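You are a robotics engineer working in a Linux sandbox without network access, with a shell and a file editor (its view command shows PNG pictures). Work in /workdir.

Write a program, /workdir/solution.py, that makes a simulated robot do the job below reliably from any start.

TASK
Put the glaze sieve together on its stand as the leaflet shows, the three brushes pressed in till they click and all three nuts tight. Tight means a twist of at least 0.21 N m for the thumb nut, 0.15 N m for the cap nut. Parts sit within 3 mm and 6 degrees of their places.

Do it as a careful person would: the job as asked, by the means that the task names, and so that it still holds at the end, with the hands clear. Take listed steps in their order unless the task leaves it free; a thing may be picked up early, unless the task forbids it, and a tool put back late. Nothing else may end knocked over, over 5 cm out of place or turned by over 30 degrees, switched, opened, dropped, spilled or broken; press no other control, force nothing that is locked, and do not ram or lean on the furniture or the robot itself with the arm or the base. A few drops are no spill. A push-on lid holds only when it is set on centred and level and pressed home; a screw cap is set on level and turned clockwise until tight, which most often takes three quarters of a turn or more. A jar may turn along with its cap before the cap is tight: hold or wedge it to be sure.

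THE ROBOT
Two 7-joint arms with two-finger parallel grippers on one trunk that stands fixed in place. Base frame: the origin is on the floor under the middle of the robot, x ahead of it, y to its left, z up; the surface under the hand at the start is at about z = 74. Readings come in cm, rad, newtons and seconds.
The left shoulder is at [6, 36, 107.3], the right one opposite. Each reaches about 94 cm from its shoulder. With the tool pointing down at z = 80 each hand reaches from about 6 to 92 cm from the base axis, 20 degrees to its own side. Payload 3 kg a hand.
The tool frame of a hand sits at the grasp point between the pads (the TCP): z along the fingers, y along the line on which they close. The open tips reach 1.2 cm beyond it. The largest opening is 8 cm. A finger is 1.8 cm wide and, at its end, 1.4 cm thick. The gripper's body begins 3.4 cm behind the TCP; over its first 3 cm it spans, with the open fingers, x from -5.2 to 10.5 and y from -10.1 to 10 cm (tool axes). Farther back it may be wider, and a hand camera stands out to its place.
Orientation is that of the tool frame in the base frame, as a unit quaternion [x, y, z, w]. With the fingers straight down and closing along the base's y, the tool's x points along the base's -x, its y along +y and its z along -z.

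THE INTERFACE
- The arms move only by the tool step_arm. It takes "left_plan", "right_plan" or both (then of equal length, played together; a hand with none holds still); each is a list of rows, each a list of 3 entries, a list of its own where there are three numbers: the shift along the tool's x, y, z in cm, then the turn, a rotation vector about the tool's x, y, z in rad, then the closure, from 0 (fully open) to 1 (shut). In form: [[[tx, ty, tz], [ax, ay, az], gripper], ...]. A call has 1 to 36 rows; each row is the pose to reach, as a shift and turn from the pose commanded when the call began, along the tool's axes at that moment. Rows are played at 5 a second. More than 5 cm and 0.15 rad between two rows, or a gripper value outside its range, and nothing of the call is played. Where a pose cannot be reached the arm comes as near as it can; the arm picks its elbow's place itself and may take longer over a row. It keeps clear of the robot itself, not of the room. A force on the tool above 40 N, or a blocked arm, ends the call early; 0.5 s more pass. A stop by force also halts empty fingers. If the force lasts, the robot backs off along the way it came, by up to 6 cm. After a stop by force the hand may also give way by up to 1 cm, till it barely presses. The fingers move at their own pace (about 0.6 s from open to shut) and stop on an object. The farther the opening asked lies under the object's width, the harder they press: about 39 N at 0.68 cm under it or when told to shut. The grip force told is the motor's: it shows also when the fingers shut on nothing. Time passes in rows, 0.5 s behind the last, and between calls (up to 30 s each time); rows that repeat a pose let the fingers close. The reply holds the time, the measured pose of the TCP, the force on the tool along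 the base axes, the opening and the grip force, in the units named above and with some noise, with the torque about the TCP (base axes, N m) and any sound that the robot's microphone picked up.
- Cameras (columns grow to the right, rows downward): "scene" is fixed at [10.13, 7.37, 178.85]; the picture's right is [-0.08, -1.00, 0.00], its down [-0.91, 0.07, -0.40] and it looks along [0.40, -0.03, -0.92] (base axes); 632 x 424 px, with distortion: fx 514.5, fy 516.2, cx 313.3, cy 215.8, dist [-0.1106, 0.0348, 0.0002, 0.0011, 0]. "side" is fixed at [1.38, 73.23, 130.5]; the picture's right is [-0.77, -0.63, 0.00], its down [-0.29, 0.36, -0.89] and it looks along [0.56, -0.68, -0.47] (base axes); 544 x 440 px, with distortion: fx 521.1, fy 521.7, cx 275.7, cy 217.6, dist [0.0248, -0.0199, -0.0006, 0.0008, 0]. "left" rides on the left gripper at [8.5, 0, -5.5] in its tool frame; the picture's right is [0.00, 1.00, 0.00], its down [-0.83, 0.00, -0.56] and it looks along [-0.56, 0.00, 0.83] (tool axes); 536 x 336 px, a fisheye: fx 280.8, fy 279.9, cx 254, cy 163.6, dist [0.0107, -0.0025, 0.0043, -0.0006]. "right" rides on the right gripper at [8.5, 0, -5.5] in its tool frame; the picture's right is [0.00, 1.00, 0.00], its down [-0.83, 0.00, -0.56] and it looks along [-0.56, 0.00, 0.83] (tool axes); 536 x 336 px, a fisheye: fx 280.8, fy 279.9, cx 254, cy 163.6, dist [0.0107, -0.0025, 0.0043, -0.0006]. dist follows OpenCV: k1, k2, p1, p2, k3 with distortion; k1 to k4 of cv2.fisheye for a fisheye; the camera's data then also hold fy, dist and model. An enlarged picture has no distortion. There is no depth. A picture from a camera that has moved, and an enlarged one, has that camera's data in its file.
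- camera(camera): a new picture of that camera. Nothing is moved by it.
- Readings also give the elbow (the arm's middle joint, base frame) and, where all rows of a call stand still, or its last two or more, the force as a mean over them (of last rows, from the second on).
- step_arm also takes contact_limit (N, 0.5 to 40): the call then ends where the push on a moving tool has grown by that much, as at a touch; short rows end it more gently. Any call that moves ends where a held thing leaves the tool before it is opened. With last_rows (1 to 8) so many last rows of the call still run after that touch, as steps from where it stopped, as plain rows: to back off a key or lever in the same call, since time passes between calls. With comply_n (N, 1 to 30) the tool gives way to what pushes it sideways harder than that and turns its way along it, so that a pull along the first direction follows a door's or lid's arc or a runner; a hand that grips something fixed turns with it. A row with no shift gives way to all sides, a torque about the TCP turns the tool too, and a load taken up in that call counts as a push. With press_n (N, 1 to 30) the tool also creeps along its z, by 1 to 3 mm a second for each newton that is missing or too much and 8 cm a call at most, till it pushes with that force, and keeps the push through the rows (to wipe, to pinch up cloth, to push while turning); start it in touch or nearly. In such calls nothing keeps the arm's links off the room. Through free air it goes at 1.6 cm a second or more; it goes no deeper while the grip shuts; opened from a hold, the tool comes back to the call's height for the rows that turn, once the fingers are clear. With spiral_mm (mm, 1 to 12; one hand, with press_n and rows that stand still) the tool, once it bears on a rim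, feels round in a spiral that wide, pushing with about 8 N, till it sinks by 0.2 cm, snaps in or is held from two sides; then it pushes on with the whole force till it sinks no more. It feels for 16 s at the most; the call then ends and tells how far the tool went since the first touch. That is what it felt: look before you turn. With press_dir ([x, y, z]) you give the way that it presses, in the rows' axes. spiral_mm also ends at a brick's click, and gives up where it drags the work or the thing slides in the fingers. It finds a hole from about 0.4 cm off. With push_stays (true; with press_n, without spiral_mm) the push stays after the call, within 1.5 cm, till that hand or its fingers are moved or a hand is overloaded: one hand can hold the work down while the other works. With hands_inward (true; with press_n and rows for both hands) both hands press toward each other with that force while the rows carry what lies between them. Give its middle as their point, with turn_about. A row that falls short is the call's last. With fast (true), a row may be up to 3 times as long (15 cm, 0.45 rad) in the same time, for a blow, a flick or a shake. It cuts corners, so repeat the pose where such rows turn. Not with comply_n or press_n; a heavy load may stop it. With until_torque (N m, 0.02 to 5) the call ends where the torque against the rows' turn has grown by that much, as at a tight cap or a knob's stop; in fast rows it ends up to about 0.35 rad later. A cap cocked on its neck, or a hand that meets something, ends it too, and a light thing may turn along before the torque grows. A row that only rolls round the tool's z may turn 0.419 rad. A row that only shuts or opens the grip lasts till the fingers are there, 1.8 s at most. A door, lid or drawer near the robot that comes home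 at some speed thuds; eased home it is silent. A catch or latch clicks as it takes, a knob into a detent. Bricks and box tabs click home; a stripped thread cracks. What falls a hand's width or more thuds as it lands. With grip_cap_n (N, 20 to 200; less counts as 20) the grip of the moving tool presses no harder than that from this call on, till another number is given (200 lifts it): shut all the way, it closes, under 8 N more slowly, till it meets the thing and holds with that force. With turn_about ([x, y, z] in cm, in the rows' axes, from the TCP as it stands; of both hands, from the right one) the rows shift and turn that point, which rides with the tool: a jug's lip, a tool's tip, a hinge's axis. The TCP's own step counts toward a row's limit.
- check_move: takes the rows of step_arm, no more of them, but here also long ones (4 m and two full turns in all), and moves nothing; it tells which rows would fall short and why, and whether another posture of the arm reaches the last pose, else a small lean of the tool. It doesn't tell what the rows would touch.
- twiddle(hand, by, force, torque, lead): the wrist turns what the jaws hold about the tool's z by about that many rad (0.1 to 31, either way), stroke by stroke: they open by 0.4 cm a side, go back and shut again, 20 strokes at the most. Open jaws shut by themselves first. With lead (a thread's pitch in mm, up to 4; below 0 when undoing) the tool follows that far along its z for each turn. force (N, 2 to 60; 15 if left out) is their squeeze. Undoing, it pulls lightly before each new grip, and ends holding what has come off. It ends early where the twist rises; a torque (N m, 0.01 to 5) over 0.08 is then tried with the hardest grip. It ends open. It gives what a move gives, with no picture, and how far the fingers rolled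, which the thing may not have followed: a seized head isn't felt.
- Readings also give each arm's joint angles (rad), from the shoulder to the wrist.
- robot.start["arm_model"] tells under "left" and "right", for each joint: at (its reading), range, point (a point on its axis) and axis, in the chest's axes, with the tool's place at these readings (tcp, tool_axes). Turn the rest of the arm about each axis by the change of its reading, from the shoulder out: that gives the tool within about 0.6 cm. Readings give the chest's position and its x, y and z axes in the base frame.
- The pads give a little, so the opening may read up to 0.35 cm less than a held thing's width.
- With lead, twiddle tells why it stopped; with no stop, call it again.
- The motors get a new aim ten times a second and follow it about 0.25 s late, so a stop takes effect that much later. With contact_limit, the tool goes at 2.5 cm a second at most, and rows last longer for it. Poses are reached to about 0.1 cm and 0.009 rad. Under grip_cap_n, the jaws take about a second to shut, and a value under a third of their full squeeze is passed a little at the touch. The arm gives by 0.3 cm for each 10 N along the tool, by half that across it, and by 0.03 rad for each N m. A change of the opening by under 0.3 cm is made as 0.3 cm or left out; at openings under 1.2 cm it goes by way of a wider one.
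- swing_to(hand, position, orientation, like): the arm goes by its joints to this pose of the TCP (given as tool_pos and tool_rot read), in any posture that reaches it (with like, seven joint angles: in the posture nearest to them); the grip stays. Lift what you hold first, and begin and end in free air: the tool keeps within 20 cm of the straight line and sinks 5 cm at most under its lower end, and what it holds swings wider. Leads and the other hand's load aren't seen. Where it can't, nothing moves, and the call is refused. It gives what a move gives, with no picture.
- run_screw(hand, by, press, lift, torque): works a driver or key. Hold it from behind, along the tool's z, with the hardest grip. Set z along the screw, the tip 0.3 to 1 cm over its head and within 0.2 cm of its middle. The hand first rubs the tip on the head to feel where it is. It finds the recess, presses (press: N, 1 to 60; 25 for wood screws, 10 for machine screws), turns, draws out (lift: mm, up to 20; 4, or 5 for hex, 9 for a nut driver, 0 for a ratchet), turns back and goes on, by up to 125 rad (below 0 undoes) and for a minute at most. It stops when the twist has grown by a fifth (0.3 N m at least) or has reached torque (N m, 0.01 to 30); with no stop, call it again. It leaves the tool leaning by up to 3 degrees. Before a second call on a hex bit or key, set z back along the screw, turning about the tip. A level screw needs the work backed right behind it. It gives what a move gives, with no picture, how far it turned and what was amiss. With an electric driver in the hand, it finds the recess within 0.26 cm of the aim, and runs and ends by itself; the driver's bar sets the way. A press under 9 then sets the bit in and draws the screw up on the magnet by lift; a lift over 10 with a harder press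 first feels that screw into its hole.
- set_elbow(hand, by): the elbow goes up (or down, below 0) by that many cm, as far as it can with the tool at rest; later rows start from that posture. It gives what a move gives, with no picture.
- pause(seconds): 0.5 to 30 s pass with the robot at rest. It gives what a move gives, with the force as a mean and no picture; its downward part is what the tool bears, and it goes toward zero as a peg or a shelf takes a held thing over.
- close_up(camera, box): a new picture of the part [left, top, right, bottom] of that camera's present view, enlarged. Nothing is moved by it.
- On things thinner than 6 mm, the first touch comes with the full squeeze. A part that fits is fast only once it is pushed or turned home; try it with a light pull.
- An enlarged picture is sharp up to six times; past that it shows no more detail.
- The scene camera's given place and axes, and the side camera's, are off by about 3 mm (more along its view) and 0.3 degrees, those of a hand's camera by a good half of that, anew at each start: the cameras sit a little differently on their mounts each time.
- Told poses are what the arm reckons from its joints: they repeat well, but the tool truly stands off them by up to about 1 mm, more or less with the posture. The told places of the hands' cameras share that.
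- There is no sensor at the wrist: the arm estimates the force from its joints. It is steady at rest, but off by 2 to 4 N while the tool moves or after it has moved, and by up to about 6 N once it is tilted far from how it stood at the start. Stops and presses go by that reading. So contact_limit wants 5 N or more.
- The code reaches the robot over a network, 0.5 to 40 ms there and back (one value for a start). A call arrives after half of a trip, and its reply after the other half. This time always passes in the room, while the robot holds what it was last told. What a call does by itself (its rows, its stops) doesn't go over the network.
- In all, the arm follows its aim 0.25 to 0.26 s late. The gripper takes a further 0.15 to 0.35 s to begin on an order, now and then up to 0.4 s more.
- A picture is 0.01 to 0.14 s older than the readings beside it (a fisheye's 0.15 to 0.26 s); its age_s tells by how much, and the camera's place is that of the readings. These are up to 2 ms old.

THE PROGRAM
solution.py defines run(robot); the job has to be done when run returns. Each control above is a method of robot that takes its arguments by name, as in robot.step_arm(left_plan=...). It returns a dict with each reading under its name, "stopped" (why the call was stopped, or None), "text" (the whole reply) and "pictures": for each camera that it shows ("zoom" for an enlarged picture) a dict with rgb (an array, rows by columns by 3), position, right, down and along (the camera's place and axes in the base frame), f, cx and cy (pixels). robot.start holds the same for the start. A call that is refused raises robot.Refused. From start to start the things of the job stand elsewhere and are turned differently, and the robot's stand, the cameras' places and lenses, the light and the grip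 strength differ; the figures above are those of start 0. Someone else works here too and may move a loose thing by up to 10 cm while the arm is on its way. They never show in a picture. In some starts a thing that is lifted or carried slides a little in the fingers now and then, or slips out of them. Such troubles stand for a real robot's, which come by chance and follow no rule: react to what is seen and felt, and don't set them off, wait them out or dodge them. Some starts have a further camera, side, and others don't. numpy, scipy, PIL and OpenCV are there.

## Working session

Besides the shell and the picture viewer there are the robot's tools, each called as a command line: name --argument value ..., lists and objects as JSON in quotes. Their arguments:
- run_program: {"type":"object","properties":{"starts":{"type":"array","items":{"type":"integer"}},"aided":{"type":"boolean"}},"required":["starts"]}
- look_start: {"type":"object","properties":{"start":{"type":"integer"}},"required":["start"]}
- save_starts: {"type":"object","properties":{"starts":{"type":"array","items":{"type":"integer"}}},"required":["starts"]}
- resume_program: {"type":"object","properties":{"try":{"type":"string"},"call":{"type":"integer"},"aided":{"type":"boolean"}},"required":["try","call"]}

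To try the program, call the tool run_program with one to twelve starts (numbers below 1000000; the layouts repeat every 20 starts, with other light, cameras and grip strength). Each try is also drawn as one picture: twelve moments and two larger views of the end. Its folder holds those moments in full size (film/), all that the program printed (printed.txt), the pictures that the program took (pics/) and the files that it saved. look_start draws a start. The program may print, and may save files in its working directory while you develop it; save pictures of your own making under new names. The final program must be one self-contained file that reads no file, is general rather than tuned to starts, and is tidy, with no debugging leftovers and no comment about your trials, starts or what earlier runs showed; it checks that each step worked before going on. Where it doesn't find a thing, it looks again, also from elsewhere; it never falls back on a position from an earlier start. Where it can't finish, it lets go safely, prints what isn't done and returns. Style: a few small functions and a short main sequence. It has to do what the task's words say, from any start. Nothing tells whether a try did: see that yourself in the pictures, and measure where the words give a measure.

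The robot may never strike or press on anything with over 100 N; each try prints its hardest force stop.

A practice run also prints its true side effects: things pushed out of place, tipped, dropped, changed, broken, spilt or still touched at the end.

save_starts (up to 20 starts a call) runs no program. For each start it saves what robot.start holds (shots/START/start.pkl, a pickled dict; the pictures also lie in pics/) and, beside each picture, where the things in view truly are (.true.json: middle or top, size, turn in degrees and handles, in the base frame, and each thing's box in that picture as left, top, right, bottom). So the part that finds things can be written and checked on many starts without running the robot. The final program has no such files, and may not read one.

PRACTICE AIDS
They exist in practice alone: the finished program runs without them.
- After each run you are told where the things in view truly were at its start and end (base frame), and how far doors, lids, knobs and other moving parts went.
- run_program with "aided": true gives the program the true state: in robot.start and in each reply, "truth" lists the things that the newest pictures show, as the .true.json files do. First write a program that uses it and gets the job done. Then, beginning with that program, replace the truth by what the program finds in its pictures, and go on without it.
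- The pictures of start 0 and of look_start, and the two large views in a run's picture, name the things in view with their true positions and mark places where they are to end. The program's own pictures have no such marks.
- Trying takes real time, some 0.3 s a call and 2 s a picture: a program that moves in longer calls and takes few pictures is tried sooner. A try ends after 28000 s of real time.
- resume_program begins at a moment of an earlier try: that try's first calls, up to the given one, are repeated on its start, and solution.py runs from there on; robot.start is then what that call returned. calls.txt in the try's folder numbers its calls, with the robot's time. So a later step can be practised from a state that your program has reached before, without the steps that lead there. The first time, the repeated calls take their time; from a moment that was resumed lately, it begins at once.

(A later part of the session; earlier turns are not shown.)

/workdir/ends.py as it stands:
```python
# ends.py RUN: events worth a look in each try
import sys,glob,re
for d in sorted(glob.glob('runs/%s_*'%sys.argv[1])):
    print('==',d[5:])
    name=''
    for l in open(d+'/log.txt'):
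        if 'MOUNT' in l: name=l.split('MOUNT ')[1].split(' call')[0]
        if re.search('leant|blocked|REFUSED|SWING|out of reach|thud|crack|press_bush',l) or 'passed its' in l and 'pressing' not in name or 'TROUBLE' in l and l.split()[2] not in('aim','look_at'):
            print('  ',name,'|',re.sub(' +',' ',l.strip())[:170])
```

run_program --starts '[300,301,302,303,304,308,309,312,314,315,317,319]' --aided true

```text
start 300: the program ran to its end; ended at 1497 s after 693 calls; force stops 0; side effects: none; picture: runs/039_start300/film.png
truly, at the start (base frame, cm): mesh screen middle [35.0, 27.5, 75.8], turned 96.0 degrees; brush rotor middle [45.6, -13.3, 78.9], turned -34.0 degrees; sieve hopper middle [54.1, 34.0, 77.0], turned -86.0 degrees; sieve bridge middle [73.4, -25.4, 74.6], turned 150.0 degrees; brass bush middle [50.0, -30.1, 75.1], turned 29.0 degrees; sieve crank middle [68.9, 4.3, 76.3], turned -107.0 degrees; sieve brush middle [62.5, 11.1, 75.7], turned -116.0 degrees; sieve brush middle [65.8, -7.2, 75.7], turned -179.0 degrees; sieve brush middle [57.0, -12.2, 75.7], turned 117.0 degrees; thumb nut middle [59.9, 21.5, 74.7], turned -22.0 degrees; thumb nut middle [38.2, 9.0, 74.7], turned -146.0 degrees; cap nut middle [36.2, 2.5, 74.9], turned -9.0 degrees; catch bowl middle [50.6, 8.0, 76.3], turned 6.0 degrees
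truly, at the end (base frame, cm): mesh screen middle [50.7, 8.1, 82.2], turned 64.0 degrees; brush rotor middle [51.5, 8.0, 87.1], turned -87.0 degrees; sieve hopper middle [50.6, 8.0, 84.0], turned -107.0 degrees; sieve bridge middle [50.7, 7.9, 87.6], turned -84.0 degrees; brass bush middle [50.6, 7.9, 88.2], turned 80.0 degrees; sieve crank middle [51.0, 5.4, 91.9], turned -82.0 degrees; sieve brush middle [54.0, 8.3, 82.7], turned -98.0 degrees; sieve brush middle [49.2, 5.1, 82.6], turned 1.0 degrees; sieve brush middle [48.9, 10.8, 82.7], turned 153.0 degrees; thumb nut middle [49.6, 17.7, 89.0], turned 5.0 degrees; thumb nut middle [51.7, -1.6, 89.0], turned -107.0 degrees; cap nut middle [50.6, 7.9, 91.7], turned 53.0 degrees
the left hand was held up on its way; looking again
the right hand was held up on its way; looking again
The sieve is together.
real 1791 s

start 301: the program ran to its end; ended at 1534 s after 644 calls; force stops 1, the hardest at 40 N; side effects: none; picture: runs/039_start301/film.png
truly, at the start (base frame, cm): mesh screen middle [41.5, 29.8, 75.8], turned 82.0 degrees; brush rotor middle [60.8, -11.9, 78.9], turned 157.0 degrees; sieve hopper middle [60.6, 36.4, 77.0], turned -115.0 degrees; sieve bridge middle [75.3, -15.0, 74.6], turned -74.0 degrees; brass bush middle [73.9, 3.0, 75.1], turned -21.0 degrees; sieve crank middle [71.0, 15.5, 76.3], turned 81.0 degrees; sieve brush middle [46.9, -15.7, 75.7], turned 107.0 degrees; sieve brush middle [41.6, 14.5, 75.7], turned 77.0 degrees; sieve brush middle [59.2, -22.8, 75.7], turned 106.0 degrees; thumb nut middle [36.6, 6.5, 74.7], turned -140.0 degrees; thumb nut middle [45.3, -22.7, 74.7], turned 30.0 degrees; cap nut middle [47.0, 17.4, 74.9], turned 130.0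 degrees; catch bowl middle [56.2, 7.2, 76.3], turned 7.0 degrees
truly, at the end (base frame, cm): mesh screen middle [56.3, 7.2, 82.2], turned 78.0 degrees; brush rotor middle [57.1, 7.3, 87.1], turned -86.0 degrees; sieve hopper middle [56.3, 7.3, 84.0], turned -126.0 degrees; sieve bridge middle [56.3, 7.3, 87.6], turned -83.0 degrees; brass bush middle [56.3, 7.3, 88.1], turned -112.0 degrees; sieve crank middle [56.7, 4.8, 91.9], turned -81.0 degrees; sieve brush middle [54.8, 4.3, 82.6], turned -77.0 degrees; sieve brush middle [54.4, 10.0, 82.6], turned -107.0 degrees; sieve brush middle [59.6, 7.5, 82.6], turned 50.0 degrees; thumb nut middle [55.1, 16.9, 89.0], turned -138.0 degrees; thumb nut middle [57.4, -2.4, 89.0], turned -18.0 degrees; cap nut middle [56.3, 7.2, 91.7], turned 12.0 degrees
the right hand was held up on its way; looking again
The sieve is together.
real 1780 s

start 302: the program ran to its end; ended at 1470 s after 641 calls; force stops 0; side effects: none; picture: runs/039_start302/film.png
truly, at the start (base frame, cm): mesh screen middle [39.9, 26.7, 75.8], turned -170.0 degrees; brush rotor middle [43.0, -15.5, 78.9], turned -30.0 degrees; sieve hopper middle [60.2, 35.0, 77.0], turned -56.0 degrees; sieve bridge middle [70.0, -24.0, 74.6], turned -88.0 degrees; brass bush middle [58.6, -13.0, 75.1], turned -155.0 degrees; sieve crank middle [51.3, -35.2, 76.3], turned 98.0 degrees; sieve brush middle [81.4, -28.4, 75.7], turned -111.0 degrees; sieve brush middle [75.6, -15.1, 75.7], turned 36.0 degrees; sieve brush middle [79.8, -22.2, 75.7], turned -157.0 degrees; thumb nut middle [72.9, 1.0, 74.7], turned -166.0 degrees; thumb nut middle [62.9, -20.4, 74.7], turned -136.0 degrees; cap nut middle [45.3, 5.1, 74.9],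 turned 92.0 degrees; catch bowl middle [57.5, 2.6, 76.3], turned 2.0 degrees
truly, at the end (base frame, cm): mesh screen middle [57.5, 2.6, 82.2], turned -165.0 degrees; brush rotor middle [58.3, 2.6, 87.1], turned -91.0 degrees; sieve hopper middle [57.6, 2.6, 84.0], turned -93.0 degrees; sieve bridge middle [57.5, 2.7, 87.6], turned -87.0 degrees; brass bush middle [57.4, 2.6, 88.1], turned -133.0 degrees; sieve crank middle [57.6, 0.1, 91.9], turned -86.0 degrees; sieve brush middle [55.8, -0.3, 82.6], turned -43.0 degrees; sieve brush middle [60.8, 2.5, 82.6], turned -145.0 degrees; sieve brush middle [55.8, 5.5, 82.6], turned 112.0 degrees; thumb nut middle [57.2, 12.3, 89.0], turned 50.0 degrees; thumb nut middle [57.9, -7.1, 89.0], turned -125.0 degrees; cap nut middle [57.5, 2.6, 91.7], turned -126.0 degrees
The sieve is together.
real 1771 s

start 303: the program ran to its end; ended at 1506 s after 674 calls; force stops 0; side effects: none; picture: runs/039_start303/film.png
truly, at the start (base frame, cm): mesh screen middle [47.4, 21.7, 75.8], turned 177.0 degrees; brush rotor middle [35.3, -29.8, 78.9], turned -66.0 degrees; sieve hopper middle [64.8, 14.8, 77.0], turned -106.0 degrees; sieve bridge middle [49.6, -39.6, 74.6], turned -92.0 degrees; brass bush middle [41.5, -41.8, 75.1], turned 61.0 degrees; sieve crank middle [62.7, -19.7, 76.3], turned 52.0 degrees; sieve brush middle [41.9, -3.9, 75.7], turned 15.0 degrees; sieve brush middle [37.0, -8.4, 75.7], turned 79.0 degrees; sieve brush middle [58.7, -32.1, 75.7], turned -149.0 degrees; thumb nut middle [67.0, -10.0, 74.7], turned 107.0 degrees; thumb nut middle [43.2, 4.7, 74.7], turned 90.0 degrees; cap nut middle [31.8, -0.1, 74.9], turned -104.0 degrees
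truly, at the end (base frame, cm): mesh screen middle [52.6, -5.2, 82.2], turned 173.0 degrees; brush rotor middle [53.5, -5.4, 87.1], turned -101.0 degrees; sieve hopper middle [52.6, -5.3, 84.0], turned -112.0 degrees; sieve bridge middle [52.7, -5.2, 87.6], turned -96.0 degrees; brass bush middle [52.7, -5.2, 88.2], turned 88.0 degrees; sieve crank middle [52.5, -7.8, 91.9], turned -96.0 degrees; sieve brush middle [55.9, -5.8, 82.6], turned -147.0 degrees; sieve brush middle [51.6, -2.0, 82.7], turned 141.0 degrees; sieve brush middle [50.4, -7.6, 82.7], turned 28.0 degrees; thumb nut middle [51.5, -15.0, 89.0], turned 102.0 degrees; thumb nut middle [53.6, 4.3, 89.0], turned 87.0 degrees; cap nut middle [52.7, -5.3, 91.7], turned 175.0 degrees
the thumb nut slipped out of the fingers; looking again
The sieve is together.
real 1923 s

start 304: the program ran to its end; ended at 1555 s after 715 calls; force stops 0; side effects: none; picture: runs/039_start304/film.png
truly, at the start (base frame, cm): mesh screen middle [63.2, 14.9, 75.8], turned 180.0 degrees; brush rotor middle [61.3, -38.4, 78.9], turned -45.0 degrees; sieve hopper middle [79.4, 4.9, 77.0], turned -104.0 degrees; sieve bridge middle [73.9, -40.4, 74.6], turned -87.0 degrees; brass bush middle [45.7, -51.1, 75.1], turned 153.0 degrees; sieve crank middle [46.7, -5.9, 76.3], turned -96.0 degrees; sieve brush middle [45.2, -22.5, 75.7], turned 6.0 degrees; sieve brush middle [53.1, -21.2, 75.7], turned 98.0 degrees; sieve brush middle [79.1, -23.8, 75.7], turned 178.0 degrees; thumb nut middle [74.0, -22.1, 74.7], turned -140.0 degrees; thumb nut middle [81.6, -8.1, 74.7], turned -87.0 degrees; cap nut middle [49.0, 12.1, 74.9], turned -9.0 degrees; catch bowl middle [63.8, -13.4, 76.3],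 turned -12.0 degrees
truly, at the end (base frame, cm): mesh screen middle [63.9, -13.5, 82.2], turned -174.0 degrees; brush rotor middle [64.7, -13.7, 87.1], turned -106.0 degrees; sieve hopper middle [63.8, -13.4, 84.0], turned -84.0 degrees; sieve bridge middle [63.9, -13.4, 87.6], turned -102.0 degrees; brass bush middle [63.9, -13.4, 88.1], turned -147.0 degrees; sieve crank middle [63.4, -15.9, 91.9], turned -101.0 degrees; sieve brush middle [63.1, -10.2, 82.6], turned 49.0 degrees; sieve brush middle [67.1, -14.4, 82.6], turned -109.0 degrees; sieve brush middle [61.5, -15.7, 82.6], turned 70.0 degrees; thumb nut middle [61.7, -22.9, 89.0], turned 115.0 degrees; thumb nut middle [65.9, -3.9, 89.0], turned -103.0 degrees; cap nut middle [63.9, -13.5, 91.7], turned -118.0 degrees
The sieve is together.
real 1886 s

start 308: the program ran to its end; ended at 1457 s after 629 calls; force stops 0; side effects: none; picture: runs/039_start308/film.png
truly, at the start (base frame, cm): mesh screen middle [51.3, 29.7, 75.8], turned -103.0 degrees; brush rotor middle [41.6, -1.3, 78.9], turned 176.0 degrees; sieve hopper middle [71.9, 38.7, 77.0], turned -93.0 degrees; sieve bridge middle [69.8, -19.4, 74.6], turned -39.0 degrees; brass bush middle [53.9, -23.3, 75.1], turned -133.0 degrees; sieve crank middle [72.4, 23.0, 76.3], turned 38.0 degrees; sieve brush middle [38.4, -23.4, 75.7], turned 7.0 degrees; sieve brush middle [49.0, 10.4, 75.7], turned -4.0 degrees; sieve brush middle [46.1, -17.8, 75.7], turned -127.0 degrees; thumb nut middle [62.3, -1.8, 74.7], turned 70.0 degrees; thumb nut middle [44.6, 20.2, 74.7], turned 159.0 degrees; cap nut middle [49.3, 16.9, 74.9], turned 105.0 degrees; catch bowl middle [60.7, 13.2, 76.3], turned -13.0 degrees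; leaflet middle [90.4, 7.9, 87.3], turned -103.0 degrees
truly, at the end (base frame, cm): mesh screen middle [60.6, 13.3, 82.2], turned -125.0 degrees; brush rotor middle [61.4, 13.0, 87.1], turned -107.0 degrees; sieve hopper middle [60.6, 13.2, 84.0], turned -104.0 degrees; sieve bridge middle [60.7, 13.3, 87.6], turned 78.0 degrees; brass bush middle [60.6, 13.3, 88.2], turned -118.0 degrees; sieve crank middle [60.1, 10.8, 91.9], turned -102.0 degrees; sieve brush middle [63.8, 12.3, 82.6], turned -49.0 degrees; sieve brush middle [59.9, 16.5, 82.6], turned -101.0 degrees; sieve brush middle [58.2, 11.1, 82.6], turned 28.0 degrees; thumb nut middle [58.5, 3.8, 89.0], turned -32.0 degrees; thumb nut middle [62.8, 22.7, 89.0], turned 151.0 degrees; cap nut middle [60.6, 13.3, 91.7], turned 31.0 degrees
The sieve is together.
real 1833 s

start 309: the program ran to its end; ended at 1507 s after 618 calls; force stops 0; side effects: none; picture: runs/039_start309/film.png
truly, at the start (base frame, cm): mesh screen middle [48.3, 28.8, 75.8], turned 98.0 degrees; brush rotor middle [44.7, -12.8, 78.9], turned -4.0 degrees; sieve hopper middle [68.2, 31.4, 77.0], turned 92.0 degrees; sieve bridge middle [71.6, -24.9, 74.6], turned -97.0 degrees; brass bush middle [59.7, -25.3, 75.1], turned 77.0 degrees; sieve crank middle [85.7, -24.2, 76.3], turned -160.0 degrees; sieve brush middle [42.1, -24.2, 75.7], turned -106.0 degrees; sieve brush middle [53.0, -33.9, 75.7], turned 165.0 degrees; sieve brush middle [73.2, -4.3, 75.7], turned -53.0 degrees; thumb nut middle [48.2, 9.9, 74.7], turned -39.0 degrees; thumb nut middle [55.0, -13.6, 74.7], turned 105.0 degrees; cap nut middle [45.5, 5.2, 74.9], turned -3.0 degrees; catch bowl middle [63.1, 4.3, 76.3],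 turned -5.0 degrees
truly, at the end (base frame, cm): mesh screen middle [63.1, 4.2, 82.2], turned 83.0 degrees; brush rotor middle [63.9, 4.0, 87.1], turned -100.0 degrees; sieve hopper middle [63.1, 4.3, 84.0], turned 67.0 degrees; sieve bridge middle [63.1, 4.2, 87.6], turned -95.0 degrees; brass bush middle [63.1, 4.1, 88.2], turned 101.0 degrees; sieve crank middle [62.9, 1.7, 91.9], turned -95.0 degrees; sieve brush middle [61.9, 7.3, 82.6], turned -53.0 degrees; sieve brush middle [60.9, 1.7, 82.6], turned -15.0 degrees; sieve brush middle [66.3, 3.6, 82.6], turned 19.0 degrees; thumb nut middle [64.0, 13.9, 89.0], turned -81.0 degrees; thumb nut middle [62.2, -5.4, 89.0], turned 107.0 degrees; cap nut middle [63.1, 4.2, 91.7], turned 163.0 degrees
The sieve is together.
real 1848 s

start 312: the program ran to its end; ended at 1384 s after 584 calls; force stops 0; side effects: none; picture: runs/039_start312/film.png
truly, at the start (base frame, cm): mesh screen middle [46.8, 28.5, 75.8], turned -151.0 degrees; brush rotor middle [40.3, -24.5, 78.9], turned -163.0 degrees; sieve hopper middle [66.3, 26.1, 77.0], turned 101.0 degrees; sieve bridge middle [75.4, -34.5, 74.6], turned -91.0 degrees; brass bush middle [47.2, -15.2, 75.1], turned -61.0 degrees; sieve crank middle [66.9, -29.4, 76.3], turned -20.0 degrees; sieve brush middle [73.4, -6.1, 75.7], turned 167.0 degrees; sieve brush middle [50.2, -25.7, 75.7], turned -34.0 degrees; sieve brush middle [55.0, -41.2, 75.7], turned 84.0 degrees; thumb nut middle [72.8, -0.6, 74.7], turned -18.0 degrees; thumb nut middle [41.8, -9.9, 74.7], turned -85.0 degrees; cap nut middle [49.5, -36.6, 74.9], turned 130.0 degrees
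truly, at the end (base frame, cm): mesh screen middle [61.0, -2.0, 82.2], turned -154.0 degrees; brush rotor middle [61.9, -2.1, 87.1], turned -95.0 degrees; sieve hopper middle [61.0, -2.1, 84.0], turned 72.0 degrees; sieve bridge middle [61.0, -2.1, 87.6], turned -93.0 degrees; brass bush middle [61.1, -2.1, 88.1], turned -51.0 degrees; sieve crank middle [61.1, -4.5, 91.9], turned -90.0 degrees; sieve brush middle [59.7, 1.0, 82.6], turned -6.0 degrees; sieve brush middle [59.2, -4.7, 82.6], turned 143.0 degrees; sieve brush middle [64.3, -2.3, 82.6], turned 36.0 degrees; thumb nut middle [61.4, 7.6, 89.0], turned -167.0 degrees; thumb nut middle [60.5, -11.8, 89.0], turned -152.0 degrees; cap nut middle [61.1, -2.0, 91.7], turned -159.0 degrees
The sieve is together.
real 1719 s

start 314: the program ran to its end; ended at 1351 s after 602 calls; force stops 0; side effects: none; picture: runs/039_start314/film.png
truly, at the start (base frame, cm): mesh screen middle [44.5, 14.5, 75.8], turned -178.0 degrees; brush rotor middle [59.9, -35.8, 78.9], turned -89.0 degrees; sieve hopper middle [66.1, 24.3, 77.0], turned -72.0 degrees; sieve bridge middle [68.3, -14.7, 74.6], turned -87.0 degrees; brass bush middle [41.8, -22.0, 75.1], turned 135.0 degrees; sieve crank middle [43.9, -39.0, 76.3], turned -46.0 degrees; sieve brush middle [41.6, -16.2, 75.7], turned 31.0 degrees; sieve brush middle [68.8, -31.0, 75.7], turned 61.0 degrees; sieve brush middle [41.1, -28.0, 75.7], turned 112.0 degrees; thumb nut middle [59.1, 10.1, 74.7], turned 8.0 degrees; thumb nut middle [32.5, -28.1, 74.7], turned 67.0 degrees; cap nut middle [34.1, -15.4, 74.9], turned 8.0 degrees; catch bowl middle [54.9, -9.2, 76.3], turned -9.0 degrees; leaflet middle [86.2, -14.1, 87.3], turned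 -102.0 degrees
truly, at the end (base frame, cm): mesh screen middle [54.8, -9.2, 82.2], turned -175.0 degrees; brush rotor middle [55.6, -9.4, 87.1], turned -103.0 degrees; sieve hopper middle [54.9, -9.2, 84.0], turned -149.0 degrees; sieve bridge middle [54.9, -9.1, 87.6], turned 81.0 degrees; brass bush middle [54.8, -9.2, 88.1], turned 154.0 degrees; sieve crank middle [54.4, -11.7, 91.9], turned -98.0 degrees; sieve brush middle [58.0, -9.9, 82.6], turned -12.0 degrees; sieve brush middle [52.5, -11.6, 82.6], turned -103.0 degrees; sieve brush middle [53.8, -6.0, 82.6], turned -179.0 degrees; thumb nut middle [56.4, 0.4, 89.0], turned -17.0 degrees; thumb nut middle [53.4, -18.7, 89.0], turned 52.0 degrees; cap nut middle [54.8, -9.2, 91.7], turned 95.0 degrees
The sieve is together.
real 1669 s

start 315: the program ran to its end; ended at 1403 s after 616 calls; force stops 0; side effects: none; picture: runs/039_start315/film.png
truly, at the start (base frame, cm): mesh screen middle [43.0, 28.6, 75.8], turned 159.0 degrees; brush rotor middle [38.4, -10.7, 78.9], turned 177.0 degrees; sieve hopper middle [63.3, 36.3, 77.0], turned 163.0 degrees; sieve bridge middle [60.8, -28.5, 74.6], turned 97.0 degrees; brass bush middle [26.4, -10.5, 75.1], turned 21.0 degrees; sieve crank middle [36.6, -32.2, 76.3], turned -66.0 degrees; sieve brush middle [59.8, 10.4, 75.7], turned 178.0 degrees; sieve brush middle [38.1, -18.3, 75.7], turned 76.0 degrees; sieve brush middle [52.9, -34.8, 75.7], turned 75.0 degrees; thumb nut middle [67.1, 6.7, 74.7], turned -101.0 degrees; thumb nut middle [61.3, -7.0, 74.7], turned 1.0 degrees; cap nut middle [39.6, 5.2, 74.9], turned -119.0 degrees; leaflet middle [82.2, -10.6, 87.3], turned -100.0 degrees; catch bowl middle [51.8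, -0.1, 76.3], turned -4.0 degrees
truly, at the end (base frame, cm): mesh screen middle [51.8, -0.1, 82.2], turned 154.0 degrees; brush rotor middle [52.6, -0.2, 87.1], turned -97.0 degrees; sieve hopper middle [51.8, -0.1, 84.0], turned 92.0 degrees; sieve bridge middle [51.8, -0.1, 87.6], turned 86.0 degrees; brass bush middle [51.9, -0.1, 88.2], turned 77.0 degrees; sieve crank middle [51.8, -2.6, 91.9], turned -92.0 degrees; sieve brush middle [50.5, 3.0, 82.7], turned -109.0 degrees; sieve brush middle [49.8, -2.7, 82.7], turned -110.0 degrees; sieve brush middle [55.0, -0.4, 82.6], turned 17.0 degrees; thumb nut middle [52.5, 9.6, 89.0], turned -48.0 degrees; thumb nut middle [51.2, -9.8, 89.0], turned -69.0 degrees; cap nut middle [51.9, -0.1, 91.7], turned 13.0 degrees
The sieve is together.
real 1742 s

start 317: the program ran to its end; ended at 1485 s after 654 calls; force stops 0; side effects: none; picture: runs/039_start317/film.png
truly, at the start (base frame, cm): mesh screen middle [47.1, 36.3, 75.8], turned -146.0 degrees; brush rotor middle [60.0, -21.3, 78.9], turned -82.0 degrees; sieve hopper middle [68.0, 32.5, 77.0], turned -64.0 degrees; sieve bridge middle [76.5, -12.4, 74.6], turned -87.0 degrees; brass bush middle [48.1, -13.3, 75.1], turned 168.0 degrees; sieve crank middle [73.9, 15.2, 76.3], turned 68.0 degrees; sieve brush middle [72.9, 2.8, 75.7], turned -67.0 degrees; sieve brush middle [43.9, 12.0, 75.7], turned 98.0 degrees; sieve brush middle [71.1, -11.8, 75.7], turned 149.0 degrees; thumb nut middle [49.5, 3.8, 74.7], turned 76.0 degrees; thumb nut middle [54.2, -12.8, 74.7], turned 169.0 degrees; cap nut middle [55.0, -5.6, 74.9], turned 163.0 degrees; catch bowl middle [62.9, 13.0, 76.3], turned 3.0 degrees; leaflet middle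 [93.7, 18.3, 87.3], turned -89.0 degrees
truly, at the end (base frame, cm): mesh screen middle [62.9, 12.9, 82.2], turned -159.0 degrees; brush rotor middle [63.8, 12.8, 87.1], turned -91.0 degrees; sieve hopper middle [62.9, 13.0, 84.0], turned -28.0 degrees; sieve bridge middle [62.9, 12.9, 87.6], turned -87.0 degrees; brass bush middle [63.0, 12.9, 88.1], turned -132.0 degrees; sieve crank middle [63.1, 10.4, 91.9], turned -86.0 degrees; sieve brush middle [66.3, 12.8, 82.6], turned -20.0 degrees; sieve brush middle [61.3, 15.7, 82.6], turned -95.0 degrees; sieve brush middle [61.3, 10.0, 82.6], turned 155.0 degrees; thumb nut middle [62.4, 22.7, 89.0], turned 14.0 degrees; thumb nut middle [63.4, 3.3, 89.0], turned 141.0 degrees; cap nut middle [63.0, 12.9, 91.7], turned 141.0 degrees
The sieve is together.
real 1773 s

start 319: the program ran to its end; ended at 1355 s after 598 calls; force stops 1, the hardest at 40 N; side effects: none; picture: runs/039_start319/film.png
truly, at the start (base frame, cm): mesh screen middle [45.5, 38.0, 75.8], turned -159.0 degrees; brush rotor middle [42.6, -32.4, 78.9], turned 173.0 degrees; sieve hopper middle [64.6, 28.4, 77.0], turned 66.0 degrees; sieve bridge middle [56.2, -34.8, 74.6], turned 87.0 degrees; brass bush middle [48.7, -14.2, 75.1], turned -137.0 degrees; sieve crank middle [43.8, -1.5, 76.3], turned 107.0 degrees; sieve brush middle [54.2, -8.3, 75.7], turned -50.0 degrees; sieve brush middle [79.7, -19.2, 75.7], turned -26.0 degrees; sieve brush middle [46.1, -24.2, 75.7], turned 86.0 degrees; thumb nut middle [42.2, -10.5, 74.7], turned -172.0 degrees; thumb nut middle [38.0, 9.9, 74.7], turned -161.0 degrees; cap nut middle [35.6, -10.5, 74.9], turned -138.0 degrees; catch bowl middle [55.4, 5.3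, 76.3], turned -4.0 degrees; leaflet middle [87.7, 8.2, 87.3], turned -98.0 degrees
truly, at the end (base frame, cm): mesh screen middle [55.3, 5.4, 82.2], turned 176.0 degrees; brush rotor middle [56.2, 5.2, 87.1], turned -97.0 degrees; sieve hopper middle [55.3, 5.3, 84.0], turned 75.0 degrees; sieve bridge middle [55.4, 5.3, 87.6], turned 86.0 degrees; brass bush middle [55.4, 5.3, 88.2], turned -109.0 degrees; sieve crank middle [55.4, 2.7, 91.9], turned -91.0 degrees; sieve brush middle [53.3, 2.7, 82.6], turned -63.0 degrees; sieve brush middle [58.5, 5.0, 82.6], turned 36.0 degrees; sieve brush middle [54.0, 8.4, 82.8], turned 160.0 degrees; thumb nut middle [54.8, -4.4, 89.0], turned 176.0 degrees; thumb nut middle [56.0, 15.0, 89.0], turned -162.0 degrees; cap nut middle [55.5, 5.2, 91.7], turned -69.0 degrees
The sieve is together.
real 1664 s
```

```bash
cd /workdir && cp -r src src_039; python3 ends.py 039 | grep -v "^==.*zzz" ; W=230 ./lg 039 319 "MOUNT brush 1" 200 | sed '/MOUNT hopper/,$d' | grep "step_arm\|is_seated\|MOUNT"
```

```text
== 039_start300
   right thumb nut | 980 806 step_arm 445 left {'contact_limit': 12} [38.09, 8.99, 77.84] F [-2.5, 0.3, -0.2] w 4.11 ['left hand out of reach: row 8 (row 8: joint 3, 6 at its end ; short by 0
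   right thumb nut | 980 806 pick_up TROUBLE the left hand was held up on its way
   right thumb nut | 1031 854 step_arm 475 right {} [50.9, -1.2, 92.83] F [-0.7, 2.0, -0.4] w 2.86 ['right hand out of reach: row 17 (row 17: joint 5, 6, 7 at its end ; short by 0.8 cm and 0.
   right thumb nut | 1034 856 step_arm 477 right {'contact_limit': 12} [51.15, -1.4, 92.7] F [-1.7, 1.5, 0.1] w 2.86 ['right hand out of reach: row 2 (row 2: joint 6, 7 at its end ; short by 
   tightening the left thumb nut | 1054 874 step_arm 494 right {} [51.51, -1.93, 93.28] F [0.0, 1.8, -1.5] w 4.06 ['right hand out of reach: row 1 (row 1: joint 6, 7 at its end ; short by 1.0 cm and 0.017 
   tightening the left thumb nut | 1054 874 tighten TROUBLE the right hand was held up on its way
   tightening the left thumb nut | 1055 875 step_arm 495 right {} [51.42, -1.92, 94.14] F [-0.4, 1.9, -0.5] w 4.06 ['right hand out of reach: row 2 (row 2: joint 6, 7 at its end ; short by 0.9 cm and 0.0 r
   tightening the left thumb nut | 1057 879 step_arm 497 right {} [42.09, -31.87, 94.77] F [-0.1, 0.0, 0.3] w 4.06 ['right hand out of reach: row 14 (row 14: joint 5, 6 at its end ; short by 1.1 cm and 0.0
   tightening the left thumb nut | 1058 880 step_arm 498 right {} [42.09, -31.85, 94.98] F [0.5, -0.2, -0.1] w 4.06 ['right hand out of reach: row 1 (row 1: joint 5, 6 at its end ; short by 1.7 cm and 0.0 
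   tightening the left thumb nut | 1061 885 SWING right [34.96, -54.98, 110.02]
== 039_start301
   tightening the cap nut | 1678 1412 step_arm 596 right {} [39.37, -37.77, 108.23] F [0.8, 2.0, 0.3] w 3.38 ['right hand out of reach: row 22 (row 22: joint 5, 6 at its end ; short by 1.5 cm and 0.
   tightening the cap nut | 1684 1424 step_arm 602 right {} [39.42, -38.02, 108.13] F [0.5, 1.8, 1.1] w 3.38 ['right hand out of reach: row 1 (row 1: joint 5, 6 at its end ; short by 1.8 cm and 0.07
   tightening the cap nut | 1684 1424 step_arm 603 right {} [39.44, -37.99, 108.31] F [1.2, 1.4, 0.0] w 3.38 ['right hand out of reach: row 1 (row 1: joint 5, 6 at its end ; short by 1.7 cm and 0.0 
   tightening the cap nut | 1687 1430 SWING right [34.98, -54.99, 110.01]
== 039_start302
== 039_start303
   bridge | 653 456 stand_down TROUBLE the thumb nut slipped out of the fingers
== 039_start304
== 039_start308
== 039_start309
== 039_start312
== 039_start314
== 039_start315
== 039_start317
== 039_start319
 428 170 === MOUNT brush 1 call 124
 463 209 step_arm 148 right {'cl': 10} [57.24, 8.01, 84.46] F [1.7, 0.7, 4.2] w 2.67 []
 468 213 fit is_seated p053 BRUSH 0.85 [57.25 8. 80.99] y16.0 t0.4 d [0.01 0.04 0.04] ERR [ 0.04 -0. -0.14] y102 t0
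 468 213 fit is_seated p053 BRUSH 0.85 [57.25 8.01 80.98] y16.0 t0.4 d [0.01 0.05 0.09] ERR [ 0.04 0.01 -0.14] y102 t0
 468 213 === MOUNT pressing brush 1 in call 153
 477 228 step_arm 161 right {'cl': 22} [57.21, 7.83, 85.51] F [2.4, 1.5, 3.0] w 0.0 ['heard: snap', "row 14 (right hand): CONTACT
 478 229 === MOUNT brush 2 call 162
 519 271 step_arm 185 right {'cl': 10} [51.76, 5.59, 84.68] F [5.0, -2.3, 2.1] w 2.68 []
 524 275 fit is_seated p057 BRUSH 0.79 [51.93 5.58 81.05] y-74.3 t1.2 d [0.05 0.02 0.1 ] ERR [-0. -0.03 -0.07] y-122 t0
 525 275 fit is_seated p057 BRUSH 0.79 [51.93 5.58 81.06] y-74.3 t1.3 d [0.05 0.02 0.11] ERR [-0. -0.03 -0.07] y-122 t0
 525 275 === MOUNT pressing brush 1 in call 190
 536 296 step_arm 199 right {'cl': 22} [52.14, 5.56, 85.49] F [1.9, -1.0, 0.4] w 0.0 ['heard: snap', "row 13 (right hand): CONTACT
 537 298 === MOUNT brush 3 call 200
 577 347 step_arm 223 right {'cl': 10} [56.83, 2.34, 84.52] F [1.1, 0.6, 4.6] w 2.68 []
 583 352 fit is_seated p061 BRUSH 0.59 [56.73 2.3 81.01] y5.5 t0.7 d [-0.03 -0.03 0.06] ERR [-0.06 0.02 -0.12] y-21 t0
 583 352 fit is_seated p061 BRUSH 0.60 [56.71 2.31 81.05] y5.5 t0.9 d [-0.04 -0.02 0.03] ERR [-0.08 0.04 -0.08] y-21 t0
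 583 352 === MOUNT pressing brush 1 in call 228
 592 365 step_arm 236 right {'cl': 22} [56.75, 2.59, 85.53] F [-0.7, -1.5, 1.1] w 0.0 ['heard: snap', "row 12 (right hand): CONTACT
```

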